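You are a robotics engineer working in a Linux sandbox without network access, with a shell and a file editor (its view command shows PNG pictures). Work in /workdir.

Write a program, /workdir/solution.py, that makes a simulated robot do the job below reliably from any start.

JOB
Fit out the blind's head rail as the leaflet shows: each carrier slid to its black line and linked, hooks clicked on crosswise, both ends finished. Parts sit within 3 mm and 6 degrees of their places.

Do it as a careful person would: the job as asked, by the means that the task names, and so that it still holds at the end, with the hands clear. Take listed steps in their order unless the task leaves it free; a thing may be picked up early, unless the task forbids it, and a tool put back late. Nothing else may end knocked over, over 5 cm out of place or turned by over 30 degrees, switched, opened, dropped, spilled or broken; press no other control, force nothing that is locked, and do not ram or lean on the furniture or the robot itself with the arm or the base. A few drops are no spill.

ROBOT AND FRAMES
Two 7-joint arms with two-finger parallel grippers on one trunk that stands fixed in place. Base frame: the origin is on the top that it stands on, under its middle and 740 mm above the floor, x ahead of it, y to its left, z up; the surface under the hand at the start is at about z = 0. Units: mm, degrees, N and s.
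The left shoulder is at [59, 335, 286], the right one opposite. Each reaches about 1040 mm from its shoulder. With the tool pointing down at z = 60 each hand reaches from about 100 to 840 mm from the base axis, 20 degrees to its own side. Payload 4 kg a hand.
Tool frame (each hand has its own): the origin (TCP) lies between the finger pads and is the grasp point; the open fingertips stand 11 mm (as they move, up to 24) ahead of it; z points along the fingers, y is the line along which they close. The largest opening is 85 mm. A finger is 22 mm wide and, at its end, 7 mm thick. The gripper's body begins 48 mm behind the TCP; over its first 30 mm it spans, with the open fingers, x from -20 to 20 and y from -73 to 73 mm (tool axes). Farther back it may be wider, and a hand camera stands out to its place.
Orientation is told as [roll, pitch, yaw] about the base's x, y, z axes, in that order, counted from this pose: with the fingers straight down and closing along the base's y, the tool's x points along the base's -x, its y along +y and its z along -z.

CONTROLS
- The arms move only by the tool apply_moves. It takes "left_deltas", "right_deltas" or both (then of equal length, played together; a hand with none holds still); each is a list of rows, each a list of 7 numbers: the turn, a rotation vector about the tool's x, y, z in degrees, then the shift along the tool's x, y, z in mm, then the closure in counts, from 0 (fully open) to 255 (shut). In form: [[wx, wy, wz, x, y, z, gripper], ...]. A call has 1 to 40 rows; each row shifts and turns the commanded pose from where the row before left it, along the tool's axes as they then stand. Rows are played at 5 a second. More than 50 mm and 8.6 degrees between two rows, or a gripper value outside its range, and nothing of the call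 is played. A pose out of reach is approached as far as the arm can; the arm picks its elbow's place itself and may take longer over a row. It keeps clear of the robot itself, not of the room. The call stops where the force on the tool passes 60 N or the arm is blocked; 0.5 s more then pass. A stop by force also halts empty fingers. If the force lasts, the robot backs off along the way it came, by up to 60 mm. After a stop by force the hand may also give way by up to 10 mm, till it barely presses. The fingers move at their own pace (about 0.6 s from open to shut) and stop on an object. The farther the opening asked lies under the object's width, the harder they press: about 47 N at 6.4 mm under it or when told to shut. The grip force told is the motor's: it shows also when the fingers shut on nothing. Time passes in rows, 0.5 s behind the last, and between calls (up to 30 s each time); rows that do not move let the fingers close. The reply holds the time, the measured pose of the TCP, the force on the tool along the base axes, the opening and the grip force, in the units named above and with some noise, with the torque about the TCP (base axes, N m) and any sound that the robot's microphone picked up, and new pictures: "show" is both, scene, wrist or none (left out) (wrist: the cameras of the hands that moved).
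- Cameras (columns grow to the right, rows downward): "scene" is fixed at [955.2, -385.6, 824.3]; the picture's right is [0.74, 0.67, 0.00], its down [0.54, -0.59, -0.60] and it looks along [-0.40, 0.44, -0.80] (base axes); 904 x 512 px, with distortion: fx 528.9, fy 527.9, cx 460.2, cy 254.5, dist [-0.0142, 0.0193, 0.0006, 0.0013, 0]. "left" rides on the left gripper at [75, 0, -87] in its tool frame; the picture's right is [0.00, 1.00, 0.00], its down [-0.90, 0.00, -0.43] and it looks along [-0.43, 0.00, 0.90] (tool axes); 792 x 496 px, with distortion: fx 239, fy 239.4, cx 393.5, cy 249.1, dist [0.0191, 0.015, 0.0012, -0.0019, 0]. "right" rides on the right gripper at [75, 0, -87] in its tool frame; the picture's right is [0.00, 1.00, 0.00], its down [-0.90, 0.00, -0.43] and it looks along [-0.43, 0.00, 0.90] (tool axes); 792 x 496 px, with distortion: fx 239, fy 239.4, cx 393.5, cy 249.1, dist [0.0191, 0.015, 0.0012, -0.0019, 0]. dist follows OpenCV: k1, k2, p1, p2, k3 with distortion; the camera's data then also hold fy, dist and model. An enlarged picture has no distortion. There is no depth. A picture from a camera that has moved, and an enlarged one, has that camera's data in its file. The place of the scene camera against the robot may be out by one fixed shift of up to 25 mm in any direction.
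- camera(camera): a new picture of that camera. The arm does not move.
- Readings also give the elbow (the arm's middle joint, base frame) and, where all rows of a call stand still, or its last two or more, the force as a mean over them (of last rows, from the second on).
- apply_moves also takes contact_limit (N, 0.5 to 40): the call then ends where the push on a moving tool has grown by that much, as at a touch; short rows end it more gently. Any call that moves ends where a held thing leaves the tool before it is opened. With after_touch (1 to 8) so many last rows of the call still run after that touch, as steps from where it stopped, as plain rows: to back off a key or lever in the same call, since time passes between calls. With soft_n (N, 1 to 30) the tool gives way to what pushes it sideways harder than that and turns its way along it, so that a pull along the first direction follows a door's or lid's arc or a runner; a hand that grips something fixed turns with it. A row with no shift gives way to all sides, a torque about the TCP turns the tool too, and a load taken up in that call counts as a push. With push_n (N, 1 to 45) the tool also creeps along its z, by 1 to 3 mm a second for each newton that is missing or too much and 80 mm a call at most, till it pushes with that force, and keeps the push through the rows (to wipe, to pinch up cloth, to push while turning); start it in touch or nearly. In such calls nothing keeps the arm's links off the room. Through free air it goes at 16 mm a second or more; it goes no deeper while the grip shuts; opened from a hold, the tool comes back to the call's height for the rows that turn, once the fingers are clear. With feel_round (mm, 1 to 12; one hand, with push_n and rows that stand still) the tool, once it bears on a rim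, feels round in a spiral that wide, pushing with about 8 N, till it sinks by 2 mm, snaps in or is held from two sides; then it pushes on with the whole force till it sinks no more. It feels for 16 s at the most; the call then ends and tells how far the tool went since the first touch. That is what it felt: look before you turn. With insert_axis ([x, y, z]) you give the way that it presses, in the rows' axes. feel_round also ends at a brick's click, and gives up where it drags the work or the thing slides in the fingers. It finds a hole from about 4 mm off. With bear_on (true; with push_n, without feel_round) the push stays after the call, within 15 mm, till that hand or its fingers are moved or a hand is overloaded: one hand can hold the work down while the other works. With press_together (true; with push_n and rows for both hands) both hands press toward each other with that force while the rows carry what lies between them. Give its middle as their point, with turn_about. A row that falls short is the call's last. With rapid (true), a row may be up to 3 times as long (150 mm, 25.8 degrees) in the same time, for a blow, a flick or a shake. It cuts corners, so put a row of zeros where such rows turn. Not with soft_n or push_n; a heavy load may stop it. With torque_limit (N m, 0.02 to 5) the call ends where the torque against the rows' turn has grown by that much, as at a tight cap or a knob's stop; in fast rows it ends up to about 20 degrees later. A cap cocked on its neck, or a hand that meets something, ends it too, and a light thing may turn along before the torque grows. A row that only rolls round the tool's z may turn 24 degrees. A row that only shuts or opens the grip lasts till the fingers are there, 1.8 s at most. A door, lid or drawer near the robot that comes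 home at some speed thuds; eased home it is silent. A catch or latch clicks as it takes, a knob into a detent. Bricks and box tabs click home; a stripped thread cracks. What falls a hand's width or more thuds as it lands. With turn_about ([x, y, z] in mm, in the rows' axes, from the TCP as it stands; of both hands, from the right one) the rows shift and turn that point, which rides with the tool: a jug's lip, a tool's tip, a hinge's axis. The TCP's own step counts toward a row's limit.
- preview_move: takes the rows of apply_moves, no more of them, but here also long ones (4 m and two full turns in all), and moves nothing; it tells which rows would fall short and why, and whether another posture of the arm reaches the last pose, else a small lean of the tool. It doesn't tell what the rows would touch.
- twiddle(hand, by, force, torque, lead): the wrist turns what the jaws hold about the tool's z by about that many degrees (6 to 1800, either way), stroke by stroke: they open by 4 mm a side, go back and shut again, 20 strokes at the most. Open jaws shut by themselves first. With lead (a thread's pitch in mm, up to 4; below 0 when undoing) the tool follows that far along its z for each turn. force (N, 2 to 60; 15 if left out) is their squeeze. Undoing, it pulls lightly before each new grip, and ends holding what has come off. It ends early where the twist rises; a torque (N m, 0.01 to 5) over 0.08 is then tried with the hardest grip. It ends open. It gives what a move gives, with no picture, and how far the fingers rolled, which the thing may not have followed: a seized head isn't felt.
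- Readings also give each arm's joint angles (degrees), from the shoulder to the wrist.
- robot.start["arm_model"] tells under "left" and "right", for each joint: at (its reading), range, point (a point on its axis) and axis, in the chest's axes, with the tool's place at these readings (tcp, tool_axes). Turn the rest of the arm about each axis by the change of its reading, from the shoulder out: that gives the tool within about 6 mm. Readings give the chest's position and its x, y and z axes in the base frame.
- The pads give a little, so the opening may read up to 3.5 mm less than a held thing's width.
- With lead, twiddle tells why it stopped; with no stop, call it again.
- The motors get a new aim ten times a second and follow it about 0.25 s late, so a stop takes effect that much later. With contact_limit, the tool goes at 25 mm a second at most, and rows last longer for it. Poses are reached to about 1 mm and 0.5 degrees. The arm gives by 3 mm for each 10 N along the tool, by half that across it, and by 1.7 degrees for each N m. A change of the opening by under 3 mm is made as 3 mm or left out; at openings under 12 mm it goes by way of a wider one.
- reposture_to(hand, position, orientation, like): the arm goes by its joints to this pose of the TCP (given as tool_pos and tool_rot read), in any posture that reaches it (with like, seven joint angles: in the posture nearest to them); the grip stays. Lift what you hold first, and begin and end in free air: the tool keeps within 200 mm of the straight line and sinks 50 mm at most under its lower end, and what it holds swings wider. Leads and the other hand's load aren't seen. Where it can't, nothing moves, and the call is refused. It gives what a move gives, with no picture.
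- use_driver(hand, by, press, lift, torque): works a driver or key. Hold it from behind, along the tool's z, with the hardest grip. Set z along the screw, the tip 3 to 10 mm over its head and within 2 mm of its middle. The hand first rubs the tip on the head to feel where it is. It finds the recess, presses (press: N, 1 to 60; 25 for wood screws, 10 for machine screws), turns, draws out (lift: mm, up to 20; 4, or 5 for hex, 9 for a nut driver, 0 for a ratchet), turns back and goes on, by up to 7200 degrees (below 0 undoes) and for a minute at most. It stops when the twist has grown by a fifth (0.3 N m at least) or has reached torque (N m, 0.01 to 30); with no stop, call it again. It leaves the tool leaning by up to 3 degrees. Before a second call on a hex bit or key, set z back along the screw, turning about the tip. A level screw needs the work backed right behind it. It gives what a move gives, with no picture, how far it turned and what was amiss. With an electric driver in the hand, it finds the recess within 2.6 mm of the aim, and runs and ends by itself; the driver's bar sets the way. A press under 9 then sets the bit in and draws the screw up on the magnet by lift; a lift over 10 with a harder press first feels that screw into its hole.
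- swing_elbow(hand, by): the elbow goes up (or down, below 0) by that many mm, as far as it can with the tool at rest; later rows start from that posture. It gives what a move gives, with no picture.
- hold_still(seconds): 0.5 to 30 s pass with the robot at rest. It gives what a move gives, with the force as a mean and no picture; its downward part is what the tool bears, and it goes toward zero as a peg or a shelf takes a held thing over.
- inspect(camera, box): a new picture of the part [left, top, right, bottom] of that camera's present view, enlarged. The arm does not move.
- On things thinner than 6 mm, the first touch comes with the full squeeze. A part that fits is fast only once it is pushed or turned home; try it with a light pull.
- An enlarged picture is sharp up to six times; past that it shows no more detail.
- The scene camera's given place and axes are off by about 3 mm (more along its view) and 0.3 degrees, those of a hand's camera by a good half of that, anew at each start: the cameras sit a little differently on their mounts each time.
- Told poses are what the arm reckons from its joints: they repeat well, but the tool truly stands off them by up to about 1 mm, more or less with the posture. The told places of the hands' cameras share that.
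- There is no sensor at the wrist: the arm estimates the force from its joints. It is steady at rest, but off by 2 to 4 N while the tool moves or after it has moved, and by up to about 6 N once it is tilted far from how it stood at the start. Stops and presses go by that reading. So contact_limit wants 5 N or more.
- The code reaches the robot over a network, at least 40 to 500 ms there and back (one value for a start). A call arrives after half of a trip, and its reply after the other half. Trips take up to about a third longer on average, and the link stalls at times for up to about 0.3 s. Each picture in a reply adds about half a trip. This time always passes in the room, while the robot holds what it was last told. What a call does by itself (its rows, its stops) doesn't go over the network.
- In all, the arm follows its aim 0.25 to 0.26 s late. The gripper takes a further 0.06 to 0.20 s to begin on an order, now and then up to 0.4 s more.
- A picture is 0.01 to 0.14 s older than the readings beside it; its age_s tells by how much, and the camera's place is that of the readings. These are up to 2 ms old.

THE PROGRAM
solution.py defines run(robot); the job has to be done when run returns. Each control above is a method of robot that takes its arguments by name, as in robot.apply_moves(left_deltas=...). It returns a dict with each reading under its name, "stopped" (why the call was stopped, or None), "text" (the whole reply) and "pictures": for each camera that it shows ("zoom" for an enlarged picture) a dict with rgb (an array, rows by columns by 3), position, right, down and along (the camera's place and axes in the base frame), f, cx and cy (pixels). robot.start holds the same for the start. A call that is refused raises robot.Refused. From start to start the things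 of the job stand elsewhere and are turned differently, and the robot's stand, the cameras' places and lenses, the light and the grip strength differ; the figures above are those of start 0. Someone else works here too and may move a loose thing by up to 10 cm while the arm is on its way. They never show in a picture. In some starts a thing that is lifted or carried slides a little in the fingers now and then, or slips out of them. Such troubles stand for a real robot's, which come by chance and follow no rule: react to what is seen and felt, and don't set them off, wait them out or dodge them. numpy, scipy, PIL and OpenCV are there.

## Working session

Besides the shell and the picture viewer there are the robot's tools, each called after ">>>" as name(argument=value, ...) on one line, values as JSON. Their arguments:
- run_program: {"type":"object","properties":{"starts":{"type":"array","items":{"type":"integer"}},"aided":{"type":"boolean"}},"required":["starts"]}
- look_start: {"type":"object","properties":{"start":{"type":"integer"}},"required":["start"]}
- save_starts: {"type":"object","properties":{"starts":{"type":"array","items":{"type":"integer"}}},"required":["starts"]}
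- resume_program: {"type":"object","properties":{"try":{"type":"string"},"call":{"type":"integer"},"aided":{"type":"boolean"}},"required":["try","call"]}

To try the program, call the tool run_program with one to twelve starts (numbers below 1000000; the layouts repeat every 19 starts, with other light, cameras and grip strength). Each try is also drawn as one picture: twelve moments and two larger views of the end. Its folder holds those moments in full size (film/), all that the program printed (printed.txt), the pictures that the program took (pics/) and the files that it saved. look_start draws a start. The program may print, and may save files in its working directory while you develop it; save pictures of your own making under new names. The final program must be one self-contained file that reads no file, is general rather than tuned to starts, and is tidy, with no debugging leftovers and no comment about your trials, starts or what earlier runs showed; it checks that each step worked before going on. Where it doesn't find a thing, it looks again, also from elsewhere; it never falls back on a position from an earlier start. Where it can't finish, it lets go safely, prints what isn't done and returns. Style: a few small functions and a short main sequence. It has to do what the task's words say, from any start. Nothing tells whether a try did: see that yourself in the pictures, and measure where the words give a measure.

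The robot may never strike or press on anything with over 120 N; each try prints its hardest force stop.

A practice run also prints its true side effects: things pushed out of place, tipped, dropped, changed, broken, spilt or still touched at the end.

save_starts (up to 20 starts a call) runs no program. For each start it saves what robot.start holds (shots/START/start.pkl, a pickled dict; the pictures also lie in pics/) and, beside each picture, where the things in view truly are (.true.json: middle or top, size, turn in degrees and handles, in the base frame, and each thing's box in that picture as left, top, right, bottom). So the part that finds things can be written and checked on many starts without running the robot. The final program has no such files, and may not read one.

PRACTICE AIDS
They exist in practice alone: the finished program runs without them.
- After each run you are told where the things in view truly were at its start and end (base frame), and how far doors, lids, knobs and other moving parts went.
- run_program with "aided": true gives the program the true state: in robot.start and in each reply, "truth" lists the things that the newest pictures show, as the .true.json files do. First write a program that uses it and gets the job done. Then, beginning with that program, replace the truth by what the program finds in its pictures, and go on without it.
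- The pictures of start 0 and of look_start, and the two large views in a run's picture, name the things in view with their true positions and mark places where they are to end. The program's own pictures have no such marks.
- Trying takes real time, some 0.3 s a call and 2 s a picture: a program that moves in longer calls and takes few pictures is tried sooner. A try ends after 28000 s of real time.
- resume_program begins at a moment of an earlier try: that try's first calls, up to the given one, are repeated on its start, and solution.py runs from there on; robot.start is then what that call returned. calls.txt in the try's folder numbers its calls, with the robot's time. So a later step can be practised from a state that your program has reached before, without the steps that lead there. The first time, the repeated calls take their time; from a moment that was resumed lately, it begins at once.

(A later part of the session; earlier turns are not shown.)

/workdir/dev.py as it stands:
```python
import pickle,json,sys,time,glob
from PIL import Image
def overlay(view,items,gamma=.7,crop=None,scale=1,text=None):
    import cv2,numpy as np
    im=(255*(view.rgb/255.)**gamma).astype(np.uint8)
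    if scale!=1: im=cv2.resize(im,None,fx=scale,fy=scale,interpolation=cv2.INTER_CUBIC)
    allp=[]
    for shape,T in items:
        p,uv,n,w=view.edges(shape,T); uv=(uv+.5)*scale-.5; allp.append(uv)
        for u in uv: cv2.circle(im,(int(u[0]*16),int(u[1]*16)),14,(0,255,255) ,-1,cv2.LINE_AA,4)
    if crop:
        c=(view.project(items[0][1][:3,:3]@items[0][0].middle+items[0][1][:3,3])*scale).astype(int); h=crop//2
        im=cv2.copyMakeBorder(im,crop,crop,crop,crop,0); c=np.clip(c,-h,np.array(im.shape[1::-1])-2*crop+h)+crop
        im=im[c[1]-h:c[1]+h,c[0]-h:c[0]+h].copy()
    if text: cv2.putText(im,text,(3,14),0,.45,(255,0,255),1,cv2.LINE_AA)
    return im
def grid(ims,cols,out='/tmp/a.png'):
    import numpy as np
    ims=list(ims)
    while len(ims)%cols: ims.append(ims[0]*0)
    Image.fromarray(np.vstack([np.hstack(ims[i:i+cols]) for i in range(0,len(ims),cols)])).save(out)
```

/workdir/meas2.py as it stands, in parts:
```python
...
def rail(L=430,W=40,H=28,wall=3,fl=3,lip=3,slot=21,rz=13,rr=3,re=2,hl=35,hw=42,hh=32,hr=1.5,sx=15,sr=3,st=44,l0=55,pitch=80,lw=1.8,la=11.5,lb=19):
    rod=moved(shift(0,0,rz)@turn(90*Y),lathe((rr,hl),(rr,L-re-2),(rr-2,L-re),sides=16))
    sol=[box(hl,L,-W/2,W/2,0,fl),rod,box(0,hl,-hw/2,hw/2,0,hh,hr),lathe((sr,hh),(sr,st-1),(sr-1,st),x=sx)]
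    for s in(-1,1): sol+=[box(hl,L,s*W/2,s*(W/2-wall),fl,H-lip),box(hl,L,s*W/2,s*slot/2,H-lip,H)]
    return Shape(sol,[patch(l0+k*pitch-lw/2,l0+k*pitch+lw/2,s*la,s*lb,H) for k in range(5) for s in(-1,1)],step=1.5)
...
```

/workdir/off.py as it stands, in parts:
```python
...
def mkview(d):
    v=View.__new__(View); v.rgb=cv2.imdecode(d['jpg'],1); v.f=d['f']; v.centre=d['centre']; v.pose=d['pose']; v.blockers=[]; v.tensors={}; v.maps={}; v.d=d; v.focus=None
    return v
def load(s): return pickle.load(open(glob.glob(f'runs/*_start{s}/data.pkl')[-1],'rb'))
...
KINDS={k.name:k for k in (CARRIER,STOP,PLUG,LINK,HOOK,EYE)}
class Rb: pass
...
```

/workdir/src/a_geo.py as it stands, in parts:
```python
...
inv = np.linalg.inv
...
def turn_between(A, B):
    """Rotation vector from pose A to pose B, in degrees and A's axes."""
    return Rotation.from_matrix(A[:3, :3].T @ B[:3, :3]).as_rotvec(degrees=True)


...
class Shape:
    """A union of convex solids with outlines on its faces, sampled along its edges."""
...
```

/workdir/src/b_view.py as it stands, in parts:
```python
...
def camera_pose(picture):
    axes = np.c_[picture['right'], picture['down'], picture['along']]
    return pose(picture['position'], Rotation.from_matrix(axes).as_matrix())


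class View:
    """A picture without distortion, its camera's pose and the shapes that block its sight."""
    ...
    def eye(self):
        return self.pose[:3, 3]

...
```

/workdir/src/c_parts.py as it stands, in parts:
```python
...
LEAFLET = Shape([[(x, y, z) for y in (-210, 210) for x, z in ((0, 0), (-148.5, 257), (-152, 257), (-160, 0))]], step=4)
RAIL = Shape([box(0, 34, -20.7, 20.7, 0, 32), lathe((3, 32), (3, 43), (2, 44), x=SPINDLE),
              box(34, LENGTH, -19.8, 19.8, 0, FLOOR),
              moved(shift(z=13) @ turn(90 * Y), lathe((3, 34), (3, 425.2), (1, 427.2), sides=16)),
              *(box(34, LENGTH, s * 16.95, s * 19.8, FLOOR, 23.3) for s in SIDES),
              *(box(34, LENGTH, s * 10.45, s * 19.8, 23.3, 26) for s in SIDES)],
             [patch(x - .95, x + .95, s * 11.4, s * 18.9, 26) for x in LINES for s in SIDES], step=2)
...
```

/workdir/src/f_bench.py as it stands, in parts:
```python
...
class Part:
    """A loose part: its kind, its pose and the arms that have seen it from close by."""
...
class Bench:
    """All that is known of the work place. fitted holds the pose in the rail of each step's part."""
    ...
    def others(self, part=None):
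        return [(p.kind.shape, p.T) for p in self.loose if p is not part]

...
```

View /tmp/a.png

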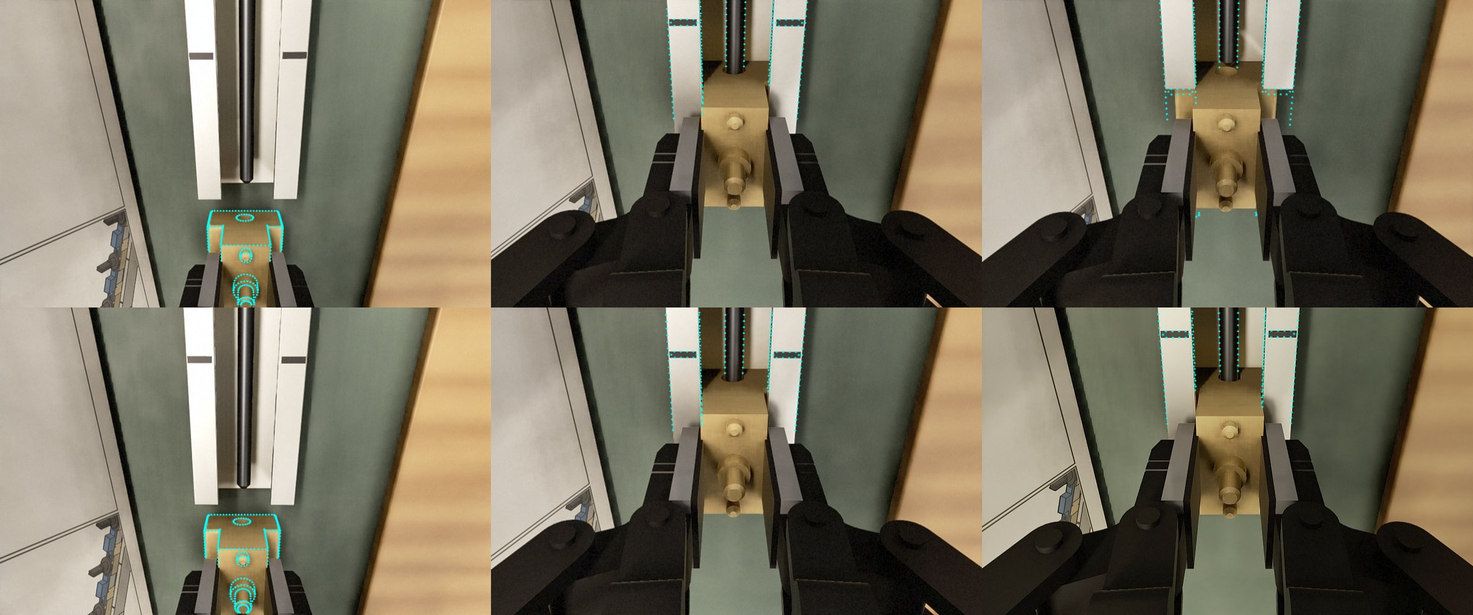

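View /tmp/b.jpg

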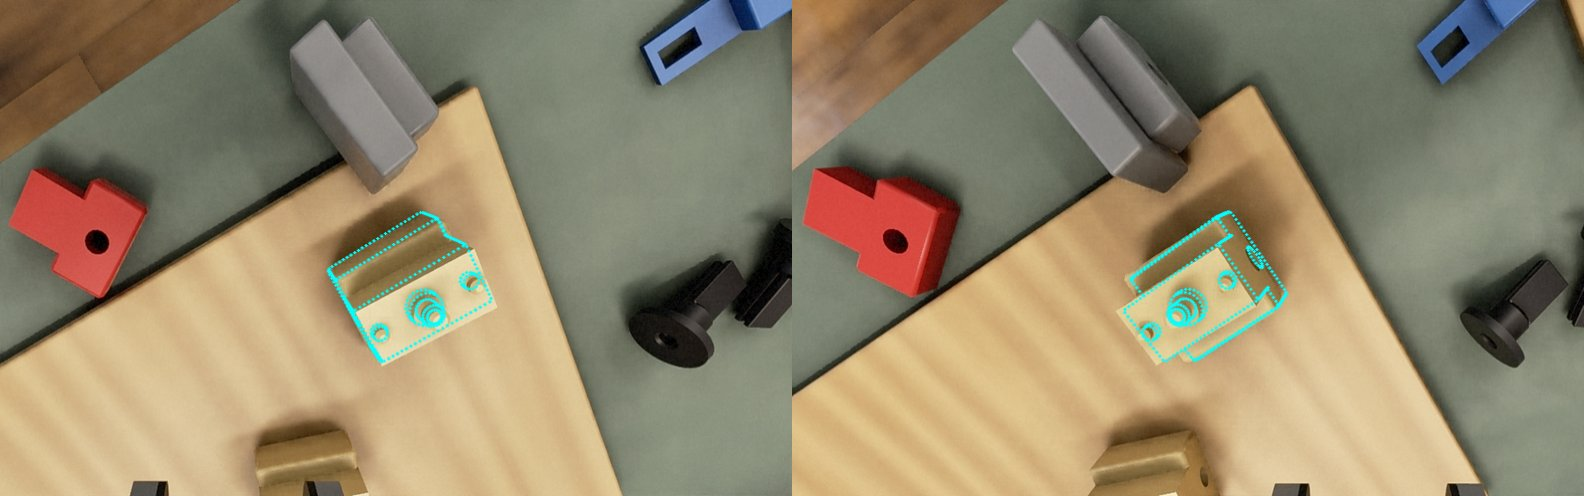

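```bash
cd /workdir; grep -E "^ *(259|260)\b" runs/021_start78/calls.txt | cut -c1-900; grep "stock" runs/021_start78/log.txt | cut -c1-60; ls runs/021_start78/pics | head -8; cat runs/021_start78/pics/*6_zoom.json | head -c 600
cat > rp.py <<'E'
from off import *
def state(run,n=None):
    fs=sorted(glob.glob(f'runs/{run}/state*.pkl'),key=lambda f:int(f.split('state')[-1][:-4])); fs=[f for f in fs if n is None or int(f.split('state')[-1][:-4])<=n]
    d=pickle.load(open(fs[-1],'rb')); s=int(run.split('start')[1]); r=Rb(); r.start=pickle.load(open(f'shots/{s%19}/start.pkl','rb')); b=Bench(r)
    b.rail,b.leaflet,b.table,b.fitted,b.setbacks=d['rail'],d['leaflet'],d['table'],d['fitted'],d['setbacks']
    b.boards=[(Shape(x,step=4),T) for x,T in d['boards']]; b.loose=[Part(KINDS[k],T) for k,T in d['loose']]; b.busy=b.arms[d['busy']]
    for a,x in zip(b.arms,d['arms']): a.__dict__.update(x)
    return b
def pic(run,n,arm):
    j=json.load(open(f'runs/{run}/pics/{n:03d}_zoom.json')); j['rgb']=np.array(Image.open(f'runs/{run}/pics/{n:03d}_zoom.png').convert('RGB'))
    v=View(j,arm.correction); v.tool=camera_pose(j)@inv(arm.mount); return v
def surveyed(run,n): return [mkview(x) for x in pickle.load(open(f'runs/{run}/survey{n}.pkl','rb'))['survey']]
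E
cat > t8.py <<'E'
from rp import *
run='021_start78'; b=state(run,30); vs=surveyed(run,22)
print(b.rail[:3,3],turn_between(np.eye(4),b.rail))
for v in vs: v.blockers=[(LEAFLET,b.leaflet)]
grid([cv2.resize(overlay(v,[(RAIL,b.rail),(LEAFLET,b.leaflet)]+b.others()),(475,298),interpolation=cv2.INTER_AREA) for v in vs],3)
E
python3 t8.py
```

```text
259 458.9 s inspect
260 463.2 s apply_moves
[22] stock [ 433.1 -215.2] [('ca', 661, 107, 28), ('ca', 613
[65] stock [ 432.6 -215.2] [('ca', 661, 107, 29), ('ca', 608
000_left.json
000_left.png
000_right.json
000_right.png
000_scene.json
000_scene.png
005_zoom.json
005_zoom.png
{"position": [379.9, -221.0, 421.4], "right": [0.0014, -1.0, 0.0003], "down": [-0.903, -0.0011, 0.4297], "along": [-0.4297, -0.0009, -0.903], "f": 449.5, "cx": 685.2, "cy": 453.1, "age_s": 0.027}{"position": [666.2, 67.1, 225.4], "right": [0.505, -0.8631, -0.002], "down": [-0.7775, -0.4559, 0.4331], "along": [-0.3746, -0.2172, -0.9014], "f": 631.2, "cx": 550.5, "cy": 429.9, "age_s": 0.033}{"position": [665.3, 273.8, 423.4], "right": [0.0075, -1.0, -0.0058], "down": [-0.9021, -0.0093, 0.4313], "along": [-0.4313, 0.0019, -0.9022], "f": 446.8, "cx": 99.4, "cy": 449.9, "age_s": 0.035}{"position": [ 433.05 -215.23   -0.01] [ 0.   -0.   89.36]
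```

View /tmp/a.png

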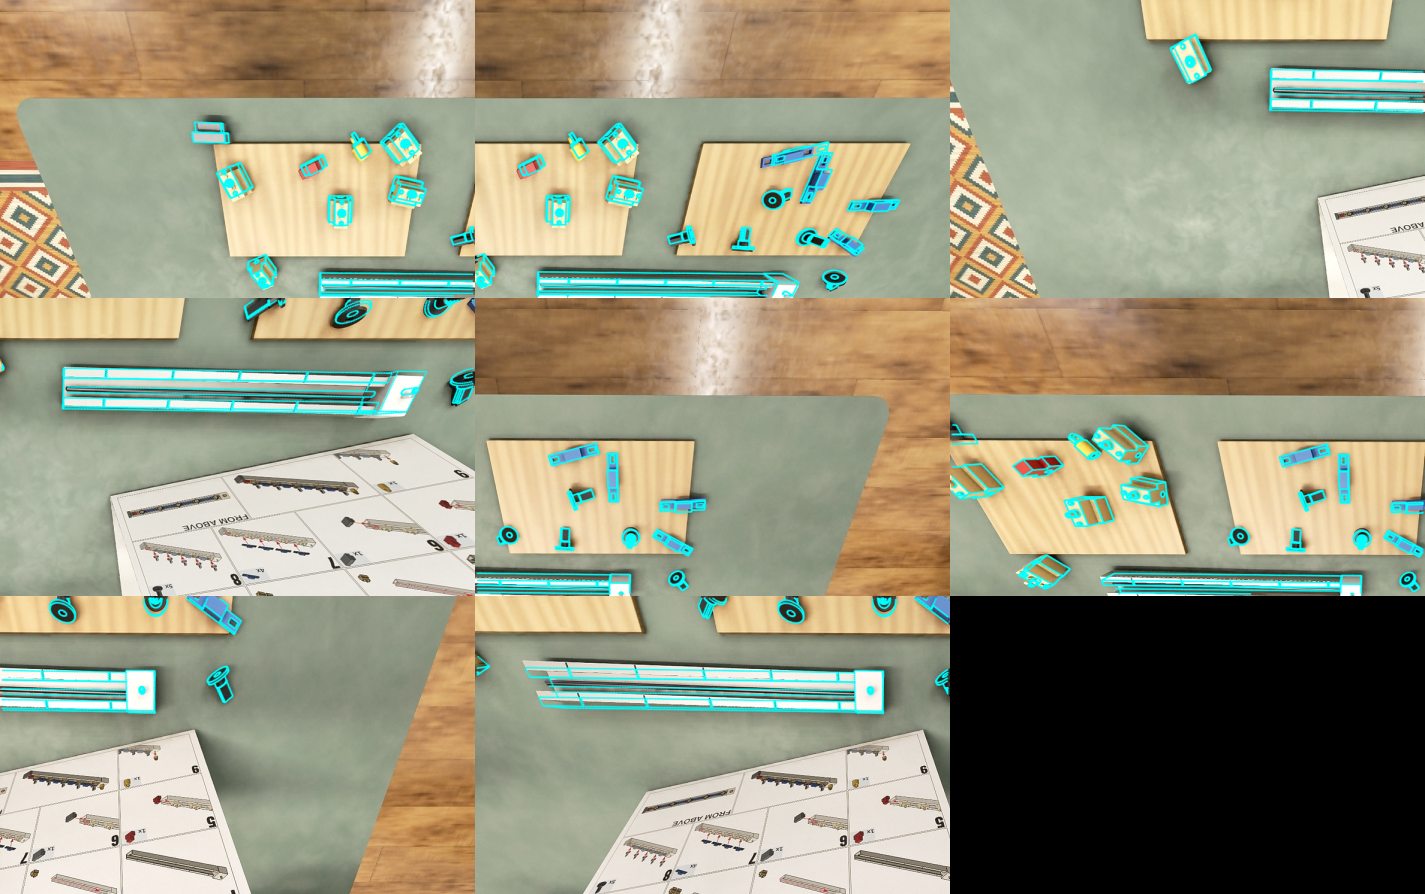

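```bash
cd /workdir; ls; cat build.sh; wc -l src/*.py; cat src/a_geo.py src/b_view.py src/c_parts.py
```

```text
__pycache__
build.sh
cal.py
collect.py
dbg.py
dev.py
dev2.py
lib0.py
meas2.py
measure.py
mont.py
off.py
pads.py
pfit.py
pics
rp.py
runs
shots
show.py
solution.py
src
start0
t1.py
t2.py
t3.py
t4.py
t5.py
t6.py
t7.py
t8.py
t9.py
x1.py
xlib.py
zm.py
#!/bin/bash
cd /workdir; cat src/*.py $@ > solution.py; python3 -c "import solution" && wc -l solution.py
  162 src/a_geo.py
  170 src/b_view.py
   91 src/c_parts.py
  105 src/d_scene.py
  146 src/e_arm.py
  105 src/f_bench.py
  100 src/g_plan.py
  108 src/h_moves.py
  241 src/i_steps.py
 1228 total
import collections
import copy
import functools
import itertools

import cv2
import numpy as np
from numpy.lib.stride_tricks import sliding_window_view
from scipy.spatial import ConvexHull
from scipy.spatial.transform import Rotation

X, Y, Z = np.eye(3)
inv = np.linalg.inv


# ---------------------------------------------------------------- geometry

def pose(at=(0, 0, 0), axes=np.eye(3)):
    T = np.eye(4)
    T[:3, :3], T[:3, 3] = axes, at
    return T


def shift(x=0., y=0., z=0.):
    return pose((x, y, z))


def turn(vector, about=(0, 0, 0)):
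    """Rotation by a rotation vector in degrees about a point."""
    R = Rotation.from_rotvec(np.array(vector, float), degrees=True).as_matrix()
    return pose(about - R @ about, R)


def turn_between(A, B):
    """Rotation vector from pose A to pose B, in degrees and A's axes."""
    return Rotation.from_matrix(A[:3, :3].T @ B[:3, :3]).as_rotvec(degrees=True)


def mismatch(A, B):
    """How far two poses lie apart, in mm and in degrees."""
    return np.array([norm((B - A)[:3, 3]), norm(turn_between(A, B))])


def blend(A, B, share):
    T = A @ turn(share * turn_between(A, B))
    T[:3, 3] += share * (B - A)[:3, 3]
    return T


def moved(T, points):
    return np.asarray(points, float) @ T[:3, :3].T + T[:3, 3]


def norm(v):
    return np.linalg.norm(v, axis=-1)


def unit(v):
    return v / (norm(v)[..., None] + 1e-12)


def angle(a, b):
    return np.degrees(np.arccos(np.clip(unit(a) @ unit(b), -1, 1)))


def box(x0, x1, y0, y1, z0, z1, radius=0.):
    """Corner points of a box, with rounded edges if a radius is given."""
    mid, half = np.array([x0 + x1, y0 + y1, z0 + z1]) / 2, np.abs([x1 - x0, y1 - y0, z1 - z0]) / 2
    signs = np.array(list(itertools.product((-1, 1), repeat=3)))
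    bulge = unit(np.array(list(itertools.product((0., 1.), repeat=3)))[1:]) if radius else np.zeros((1, 3))
    return (mid + signs[:, None] * (half - radius + radius * bulge)).reshape(-1, 3)


def lathe(*rings, x=0., sides=24):
    """Corner points of a round body about z; each ring is (radius, height)."""
    a = np.arange(sides) * 2 * np.pi / sides
    return np.vstack([np.c_[x + r * np.cos(a), r * np.sin(a), np.full(sides, z)] for r, z in rings])


def hole(at, normal, radius):
    """Outline of a round hole in a face."""
    u = unit(np.cross(normal, [.3, .5, .8]))
    a = np.arange(20)[:, None] * np.pi / 10
    return at + radius * (np.cos(a) * u + np.sin(a) * np.cross(normal, u)), normal


def patch(x0, x1, y0, y1, z, normal=Z):
    """Outline of a slot or a printed mark in a level face."""
    return np.array([[x0, y0, z], [x1, y0, z], [x1, y1, z], [x0, y1, z]], float), normal


class Shape:
    """A union of convex solids with outlines on its faces, sampled along its edges."""

    def __init__(self, solids, outlines=(), step=1.5):
        self.solids = [np.asarray(s, float) for s in solids]
        hulls = [ConvexHull(s) for s in self.solids]
        faces = [np.unique(h.equations.round(3), axis=0) for h in hulls]
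        self.planes, self.first = np.vstack(faces), np.cumsum([0] + [len(f) for f in faces[:-1]])
        self.corners = np.vstack(self.solids)
        self.middle = (self.corners.min(0) + self.corners.max(0)) / 2
        self.radius = norm(self.corners - self.middle).max()
        edges = [(loop[i - 1], loop[i], n, n) for loop, n in outlines for i in range(len(loop))]
        for h in hulls:
            for i, k in itertools.product(range(len(h.simplices)), range(3)):
                n, m = h.equations[i, :3], h.equations[h.neighbors[i, k], :3]
                if i < h.neighbors[i, k] and n @ m < .999:
                    edges.append((*h.points[np.delete(h.simplices[i], k)], n, m))
        rows = []
        for a, b, n, m in edges:
            count = int(np.ceil(norm(b - a) / step)) if norm(b - a) > .5 or n @ m == 1 else 0
            rows += [(*(a + (b - a) * (i + .5) / count), *unit(b - a), *n, *m, norm(b - a) / count)
                     for i in range(count)]
        rows = np.array(rows)
        p, n, m = rows[:, :3], rows[:, 6:9], rows[:, 9:12]
        drawn, crease = (n * m).sum(1) > .9999, (n * m).sum(1) < .8
        filled = sum(self.distance(p + .15 * unit(i * n + j * m + 1e-9)) < 0 for i in (-1, 1) for j in (-1, 1))
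        keep = drawn | (self.distance(p) > -.05) & ~(crease & (filled % 2 == 0))
        self.points, self.tangents, self.faces = p[keep], rows[keep, 3:6], rows[keep, 6:12].reshape(-1, 2, 3)
        self.lengths, self.sharp = rows[keep, 12], (drawn | crease)[keep]

    def across(self):
        """The same shape with only the edges that run across its x."""
        shape, keep = copy.copy(self), abs(self.tangents[:, 0]) < .5
        for name in ('points', 'tangents', 'faces', 'lengths', 'sharp'):
            setattr(shape, name, getattr(self, name)[keep])
        return shape

    def distance(self, points):
        """How far points lie outside the shape (a lower bound; below 0 inside)."""
        d = points @ self.planes[:, :3].T + self.planes[:, 3]
        return np.maximum.reduceat(d, self.first, axis=1).min(1)

    def hides(self, points, eye, margin=-.25):
        """Which points the shape, grown by a margin, hides from the eye."""
        near = (points @ self.planes[:, :3].T + self.planes[:, 3] - margin).astype(np.float32)
        far = (self.planes[:, :3] @ eye + self.planes[:, 3] - margin).astype(np.float32)
        t = near / (near - far + 1e-9)
        enter = np.maximum.reduceat(np.where(near > 0, np.where(far > 0, 2, t), 0), self.first, axis=1)
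        leave = np.minimum.reduceat(np.where((near <= 0) & (far > 0), t, 1), self.first, axis=1)
        return (enter < leave).any(1)

    def seen_edges(self, eye):
        """Indices of the edge samples that show from the eye."""
        front = np.einsum('ikj,ij->ik', self.faces, unit(eye - self.points)) > .01
        seen = np.flatnonzero((front[:, 0] != front[:, 1]) | self.sharp & front[:, 0])
        return seen[~self.hides(self.points[seen], eye)]


def gap(shape, T, other, U):
    """About how far apart two placed shapes are; below 0 where they overlap."""
    M = inv(T) @ U
    rough = max(shape.distance(moved(M, [other.middle]))[0] - other.radius,
                other.distance(moved(inv(M), [shape.middle]))[0] - shape.radius)
    if rough > 25:
        return rough
    return min(shape.distance(moved(M, other.points)).min(), other.distance(moved(inv(M), shape.points)).min())


def best(results):
    """The pose and score with the highest score."""
    return max(results, key=lambda result: result[1])


# ---------------------------------------------------------------- fitting shapes to pictures

def camera_pose(picture):
    axes = np.c_[picture['right'], picture['down'], picture['along']]
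    return pose(picture['position'], Rotation.from_matrix(axes).as_matrix())


class View:
    """A picture without distortion, its camera's pose and the shapes that block its sight."""

    def __init__(self, picture, correction=np.eye(4)):
        self.rgb, self.f = picture['rgb'], picture['f']
        self.centre = np.array([picture['cx'], picture['cy']])
        if 'dist' in picture:
            K = np.array([[self.f, 0, picture['cx']], [0, picture['fy'], picture['cy']], [0, 0, 1]])
            square = K.copy()
            square[1, 1] = self.f
            self.rgb = cv2.undistort(self.rgb, K, np.asarray(picture['dist']), None, square)
        self.pose = camera_pose(picture) @ correction
        self.blockers, self.tensors, self.maps, self.focus = [], {}, {}, None

    def within(self, mask):
        """The same view, with only the edges in or beside a mask."""
        view = copy.copy(self)
        view.tensors, view.maps, view.focus = {}, {}, cv2.dilate(np.float32(mask), np.ones((9, 9)))
        return view

    @property
    def eye(self):
        return self.pose[:3, 3]

    def project(self, points):
        p = (np.asarray(points, float) - self.eye) @ self.pose[:3, :3]
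        return p[..., :2] / np.maximum(p[..., 2:], 1) * self.f + self.centre

    def off_middle(self, point):
        return norm(self.project(point) - np.array(self.rgb.shape[1::-1]) / 2)

    def pixels_per_mm(self, points):
        return self.f / np.maximum((points - self.eye) @ self.pose[:3, 2], 1)

    def shows(self, points, border=3):
        """Which points lie in the picture and behind no blocker."""
        uv = self.project(points)
        ok = ((uv > border) & (uv < np.array(self.rgb.shape[1::-1]) - 1 - border)).all(1)
        for shape, T in self.blockers:
            if ok.any():
                ok[ok] = ~shape.hides(moved(inv(T), points[ok]), moved(inv(T), self.eye), .4)
        return ok

    def tensor(self, level):
        """Products of the colour gradients in the picture halved so many times."""
        if level not in self.tensors:
            image = np.sqrt(self.rgb.astype(np.float32) + 6)
            for _ in range(level):
                image = cv2.pyrDown(image)
            image = cv2.GaussianBlur(image, (0, 0), .7 if level else 1.1)
            gx, gy = (cv2.Sobel(image, cv2.CV_32F, d, 1 - d, scale=1 / 8) for d in (1, 0))
            self.tensors[level] = np.dstack([(gx * gx).sum(2), (gx * gy).sum(2), (gy * gy).sum(2)])
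            if self.focus is not None:
                self.tensors[level] *= cv2.resize(self.focus, image.shape[1::-1])[..., None]
        return self.tensors[level]

    def edge_maps(self, level):
        """How likely an edge is at each pixel of that halved picture, for twelve directions."""
        if level not in self.maps:
            a = np.arange(12) * np.pi / 12
            squares = [contrast(self.tensor(level), n) ** 2 for n in np.c_[np.cos(a), np.sin(a)]]
            self.maps[level] = np.pad(np.float32([c / (c + .15 ** 2) for c in squares]), ((0, 0), (99, 99), (99, 99)))
        return self.maps[level]

    def edges(self, shape, T):
        """The shape's visible edge samples: points, their pixels, normals in the picture, weights."""
        seen = shape.seen_edges(moved(inv(T), self.eye))
        seen = seen[self.shows(moved(T, shape.points[seen]))]
        points = moved(T, shape.points[seen])
        uv = self.project(points)
        along = self.project(points + shape.tangents[seen] @ T[:3, :3].T) - uv
        weights = shape.lengths[seen] * norm(along) / self.pixels_per_mm(points)
        return points, uv, unit(along[:, ::-1] * [1, -1]), weights


def contrast(tensor, normals):
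    """Strength of the edges that run square to the normals."""
    nx, ny = normals[..., 0], normals[..., 1]
    across = nx * nx * tensor[..., 0] + 2 * nx * ny * tensor[..., 1] + ny * ny * tensor[..., 2]
    return np.sqrt(np.maximum(across - 4 * (tensor[..., 0] + tensor[..., 2] - across), 0))


def nearest_edges(view, uv, normals, reach):
    """Offsets (pixels) and strengths (0 to 1) of the best edges within reach along the normals."""
    level = int(np.clip(np.log2(reach / 3), 0, 3))
    size = 2 ** level
    taps = np.arange(-int(reach / size) - 2, int(reach / size) + 3)
    at = (uv[:, None] / size + taps[:, None] * normals[:, None]).astype(np.float32)
    c = contrast(cv2.remap(view.tensor(level), at, None, cv2.INTER_LINEAR), normals[:, None])
    before, mid, after = c[:, :-2], c[:, 1:-1], c[:, 2:]
    peak = (mid > before) & (mid >= after)
    offsets = size * (taps[1:-1] + peak * .5 * (after - before) / np.maximum(2 * mid - before - after, 1e-6))
    strengths = peak * mid ** 2 / (mid ** 2 + .07 ** 2)
    best = (strengths * mid ** .25 * np.exp(-(offsets / reach) ** 2)).argmax(1)[:, None]
    return np.take_along_axis(offsets, best, 1)[:, 0], np.take_along_axis(strengths, best, 1)[:, 0]


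def fit(shape, T, views, reaches=(3, 2, 1.2, .7, .4), slack=(20, 20, 20, 30, 30, 30)):
    """Moves a shape onto the edges in the views, within ever shorter reaches (mm).

    slack is how freely it shifts (mm) and turns (degrees) in its own axes.
    Returns the pose and the share of its edges that the pictures bear out."""
    start, hold = T, np.diag(1 / np.square(slack))
    for reach in reaches:
        samples = []
        for view in views:
            points, uv, normals, weights = view.edges(shape, T)
            if len(points):
                scale = view.pixels_per_mm(points.mean(0))
                wide = max(reach * scale, 1.5)
                offsets, strengths = nearest_edges(view, uv, normals, wide)
                local, goal = moved(inv(T), points), (uv * normals).sum(1) + offsets
                samples.append((view, local, normals, goal, weights, strengths, scale, wide))
        if not samples:
            return T, 0.
        for _ in range(3):
            H, found, total = hold.copy(), 0., 1e-9
            g = hold @ np.r_[moved(inv(T) @ start, shape.middle) - shape.middle, turn_between(T, start)]
            for view, local, normals, goal, weights, strengths, scale, wide in samples:
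                points = moved(T, local)
                miss = goal - (view.project(points) * normals).sum(1)
                p = (points - view.eye) @ view.pose[:3, :3]
                slope = np.c_[normals, -(normals * p[:, :2]).sum(1) / p[:, 2]] * view.f / p[:, 2:] / scale
                slope = slope @ view.pose[:3, :3].T @ T[:3, :3]
                J = np.c_[slope, np.radians(np.cross(local - shape.middle, slope))]
                w = weights * strengths / (1 + (miss / wide * 2) ** 2) ** 2
                H, g = H + J.T * w @ J, g + J.T * w @ miss / scale
                found += (weights * strengths * np.exp(-(miss / wide) ** 2)).sum()
                total += weights.sum()
            step = np.linalg.solve(H, g)
            T = T @ shift(*step[:3]) @ turn(step[3:], shape.middle)
    return T, found / total


def search(shape, poses, views, spans=(0, 0, 0), grain=1.):
    """Shifts each pose within the spans to where most of its edges show; returns the poses, best first."""
    steps = np.stack(np.meshgrid(*(np.arange(-(s // grain), s // grain + 1) * grain for s in spans)), -1).reshape(-1, 3)
    points, layers, results = moved(poses[0], shape.points), [], []
    for view in views:
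        shown = view.shows(points)
        middle = points[shown if shown.any() else ~shown].mean(0)
        level = int(np.clip(np.round(np.log2(view.pixels_per_mm(middle) * grain)), 0, 4))
        offsets = np.rint((view.project(middle + steps) - view.project(middle)) / 2 ** level)
        du, dv = np.clip(offsets, -98, 98).astype(int).T
        windows = sliding_window_view(view.edge_maps(level), (np.ptp(dv) + 1, np.ptp(du) + 1), axis=(1, 2))
        layers.append((view, 2 ** level, windows, [99 + du.min(), 99 + dv.min()], dv - dv.min(), du - du.min()))
    for T in poses:
        found, total = np.zeros(len(steps)), 10.
        for view, size, windows, corner, dv, du in layers:
            _, uv, normals, weights = view.edges(shape, T)
            u, v = (np.rint(uv / size).astype(int) + corner).T
            directions = np.rint(np.arctan2(normals[:, 1], normals[:, 0]) * 12 / np.pi).astype(int) % 12
            found += np.tensordot(np.float32(weights), windows[directions, v, u], 1)[dv, du]
            total += weights.sum()
        results.append((found.max() / total, shift(*steps[found.argmax()]) @ T))
    return [T for _, T in sorted(results, key=lambda r: -r[0])]


def locate(shape, poses, views, spans, grain=1., tries=6, **options):
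    """The best fit among the most promising poses, with its score."""
    return best(fit(shape, T, views, **options) for T in search(shape, poses, views, spans, grain)[:tries])


# ---------------------------------------------------------------- the parts
# Each part's own axes are those it has in the finished rail: x toward the open end, z up.

def slider(half, *extras):
    return Shape([box(-half, half, -16.5, 16.5, 0, 19, 1.3), box(-half, half, -9.5, 9.5, 16, 36), *extras],
                 [hole(np.array([s * half, 0, 9.5]), s * X, 3.9) for s in SIDES])


def tip_length(opening):
    """How far the fingertips stand ahead of the TCP."""
    return np.sqrt(57.15 ** 2 - (opening / 2 - 4.9) ** 2) - 32.05


def pads(opening):
    """The two finger pads in the tool's axes."""
    tip, inner, a = tip_length(opening), opening / 2, np.radians(np.arange(0, 91, 22.5))
    rim = [(11, tip - 37.4), *zip(6.2 + 4.8 * np.cos(a), tip - 4.8 + 4.8 * np.sin(a))]
    seam = np.array([[11, inner + 1.55, tip - 37.4], [11, inner + 1.55, tip - 4.8]])
    return Shape([[(k * x, s * y, z) for x, z in rim for k in SIDES for y in (inner, inner + 6.6)] for s in SIDES],
                 [(seam * [1, s, 1], X) for s in SIDES], step=1)


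@functools.cache
def hand(opening, whole=True):
    """The gripper in the tool's axes: whole, or just what its own camera can see."""
    pad = [(x, y, z) for x, z in ((6.2, 0), (9.6, 1.4), (11, 4.8), (11, 38)) for y in (0, 6.6)]
    lever = [(11, 6, 20), (11, 6.6, 6), (11, 15, 14), (13.5, 31, 45), (13.5, 31, 60), (13.5, 3, 60)]
    fingers = [[(k * x, s * (opening / 2 + y), tip_length(opening) - z) for x, y, z in outline for k in SIDES]
               for outline in (pad, lever) for s in SIDES]
    body = [box(-40, 40, -46, 46, -310, -78), box(30, 98, -24, 24, -205, -72)]
    return Shape(fingers + [box(-20, 20, -73, 73, -90, -44)] + body * whole, step=4)


class Kind:
    """A kind of part: its shape and colour, the sides it can lie on and the handles it can be held by.

    A rest is a direction that points down, the upright one first; the first few (steady) serve to set it down.
    A handle is a closing direction, a width and a middle; the first is the one that it is fitted by."""

    def __init__(self, name, shape, colour, rests, steady, handles, depth, two_way=True):
        self.name, self.shape, self.colour, self.handles, self.depth = name, shape, colour, handles, depth
        self.steady, self.twins = steady, [np.eye(4), turn(180 * Z)][:1 + two_way]
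        self.rests = []
        for down in unit(np.array(rests, float)):
            T = turn(angle(down, -Z) * unit(np.cross(down, -Z) + 1e-6 * X))
            self.rests.append(shift(*-moved(T, shape.middle)[:2], -moved(T, shape.corners)[:, 2].min()) @ T)

    def lying(self, step, sides=None):
        """Its poses at rest on the origin, turned in steps of so many degrees."""
        return np.array([turn(yaw * Z) @ rest for rest in self.rests[:sides] for yaw in range(0, 360, step)])


SIDES = (-1, 1)
LENGTH, LINES, SPINDLE, FLOOR = 430., np.linspace(55, 379, 5), 14.8, 3.1
ROUND = [np.array([np.cos(a), np.sin(a), 0]) for a in np.arange(6) * np.pi / 6]
LEAFLET = Shape([[(x, y, z) for y in (-210, 210) for x, z in ((0, 0), (-148.5, 257), (-152, 257), (-160, 0))]], step=4)
RAIL = Shape([box(0, 34, -20.7, 20.7, 0, 32), lathe((3, 32), (3, 43), (2, 44), x=SPINDLE),
              box(34, LENGTH, -19.8, 19.8, 0, FLOOR),
              moved(shift(z=13) @ turn(90 * Y), lathe((3, 34), (3, 425.2), (1, 427.2), sides=16)),
              *(box(34, LENGTH, s * 16.95, s * 19.8, FLOOR, 23.3) for s in SIDES),
              *(box(34, LENGTH, s * 10.45, s * 19.8, 23.3, 26) for s in SIDES)],
             [patch(x - .95, x + .95, s * 11.4, s * 18.9, 26) for x in LINES for s in SIDES], step=2)
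CARRIER = Kind('carrier', slider(18, lathe((4.8, 36), (4.8, 40.6)), lathe((3, 40.6), (3, 48), (2, 49)),
                                 *(lathe((2.2, 36), (2.2, 39.1), (.8, 40.8), x=s * 14.45, sides=12) for s in SIDES)),
               'beige', [-Z, X, Y, (0, 17, 7)], 2, [(Y, 19, 30 * Z), (Y, 33, 11 * Z), (X, 36, 22 * Z)], 5)
STOP = Kind('end stop', slider(7), 'red', [-Z, X, Y, (0, 17, 7), Z], 2,
            [(Y, 19, 30 * Z), (Y, 33, 10 * Z), (X, 14, 20 * Z)], 5)
PLUG = Kind('end plug', Shape([box(0, 11.9, -20.7, 20.7, .3, 31.7), box(-11.8, 0, -16.4, 16.4, 4.2, 22)],
                              [hole(np.array([-11.8, 0, 13]), -X, 3.9)]),
            'grey', [-Z, X, Y, -Y, Z, -X, (-3.9, 0, -11.8), (-9.7, 0, 11.8)], 4,
            [(Y, 41.4, (9, 0, 20)), (Y, 41.4, (6, 0, 14)), (X, 23.7, 14 * Z), (Z, 31.4, (6, 0, 16))], 8, two_way=False)
LINK = Kind('link', Shape([box(-33.5, 33.5, -6.5, 6.5, 0, 4), box(-11.9, 11.9, -6.5, 6.5, 4, 13.8)],
                          [patch(s * 21, s * 31, -2.9, 2.9, z, n) for s in SIDES for z, n in ((4, Z), (0, -Z))]),
            'blue', [-Z, Y, Z], 2, [(Y, 13, 8 * Z), (X, 23.8, 10 * Z), (X, 67, 2 * Z), (Z, 13.8, 7 * Z)], 5.5)
HOOK = Kind('hook', Shape([lathe((13.5, 0), (13.5, 3), sides=32), lathe((7, 3), (7, 12.4), (6.3, 13)),
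                           *(box(s * .9, s * 3.1, -6, 6, 13, 33) for s in SIDES)], [hole(0 * Z, -Z, 4.05)]),
            'black', [-Z, (30, 0, 10.4), (0, 30, 7.5)], 3,
            [(X, 6.2, 23 * Z), (Y, 12, 21 * Z), *((ROUND[i], 13.5, 21 * Z) for i in (1, 2, 4, 5)),
             (Z, 33, 16.5 * Z), (X, 27, 1.5 * Z), (Y, 27, 1.5 * Z)], 9)
EYE = Kind('wand eye', Shape([lathe((8, 0), (8, 18.5), (6.5, 20)),
                              moved(shift(z=25.1) @ turn(90 * X), lathe((7, -2), (7, 2)))],
                             [hole(0 * Z, -Z, 4.05), *(hole(np.array([0, 2 * s, 25.1]), s * Y, 4) for s in SIDES)]),
           'yellow', [-Z, *ROUND], 7, [(Y, 4, 26 * Z), *((a, 16, 11 * Z) for a in ROUND)], 4.8)
SLIDERS = CARRIER, STOP, PLUG
LANE = Shape([box(LENGTH, LENGTH + 68, -36, 36, -5, 60), box(0, LENGTH, -14, 14, 5, 60)], step=4)
MIDWAYS = (LINES[1:] + LINES[:-1]) / 2
SEATS = [*((CARRIER, shift(x, 0, FLOOR)) for x in LINES), (STOP, shift(LENGTH - 19.2, 0, FLOOR)), (PLUG, shift(LENGTH)),
         *((LINK, shift(x, 0, FLOOR + 36)) for x in MIDWAYS), *((HOOK, shift(x, 0, FLOOR + 40.4)) for x in LINES),
         (EYE, shift(SPINDLE, 0, 32))]
```

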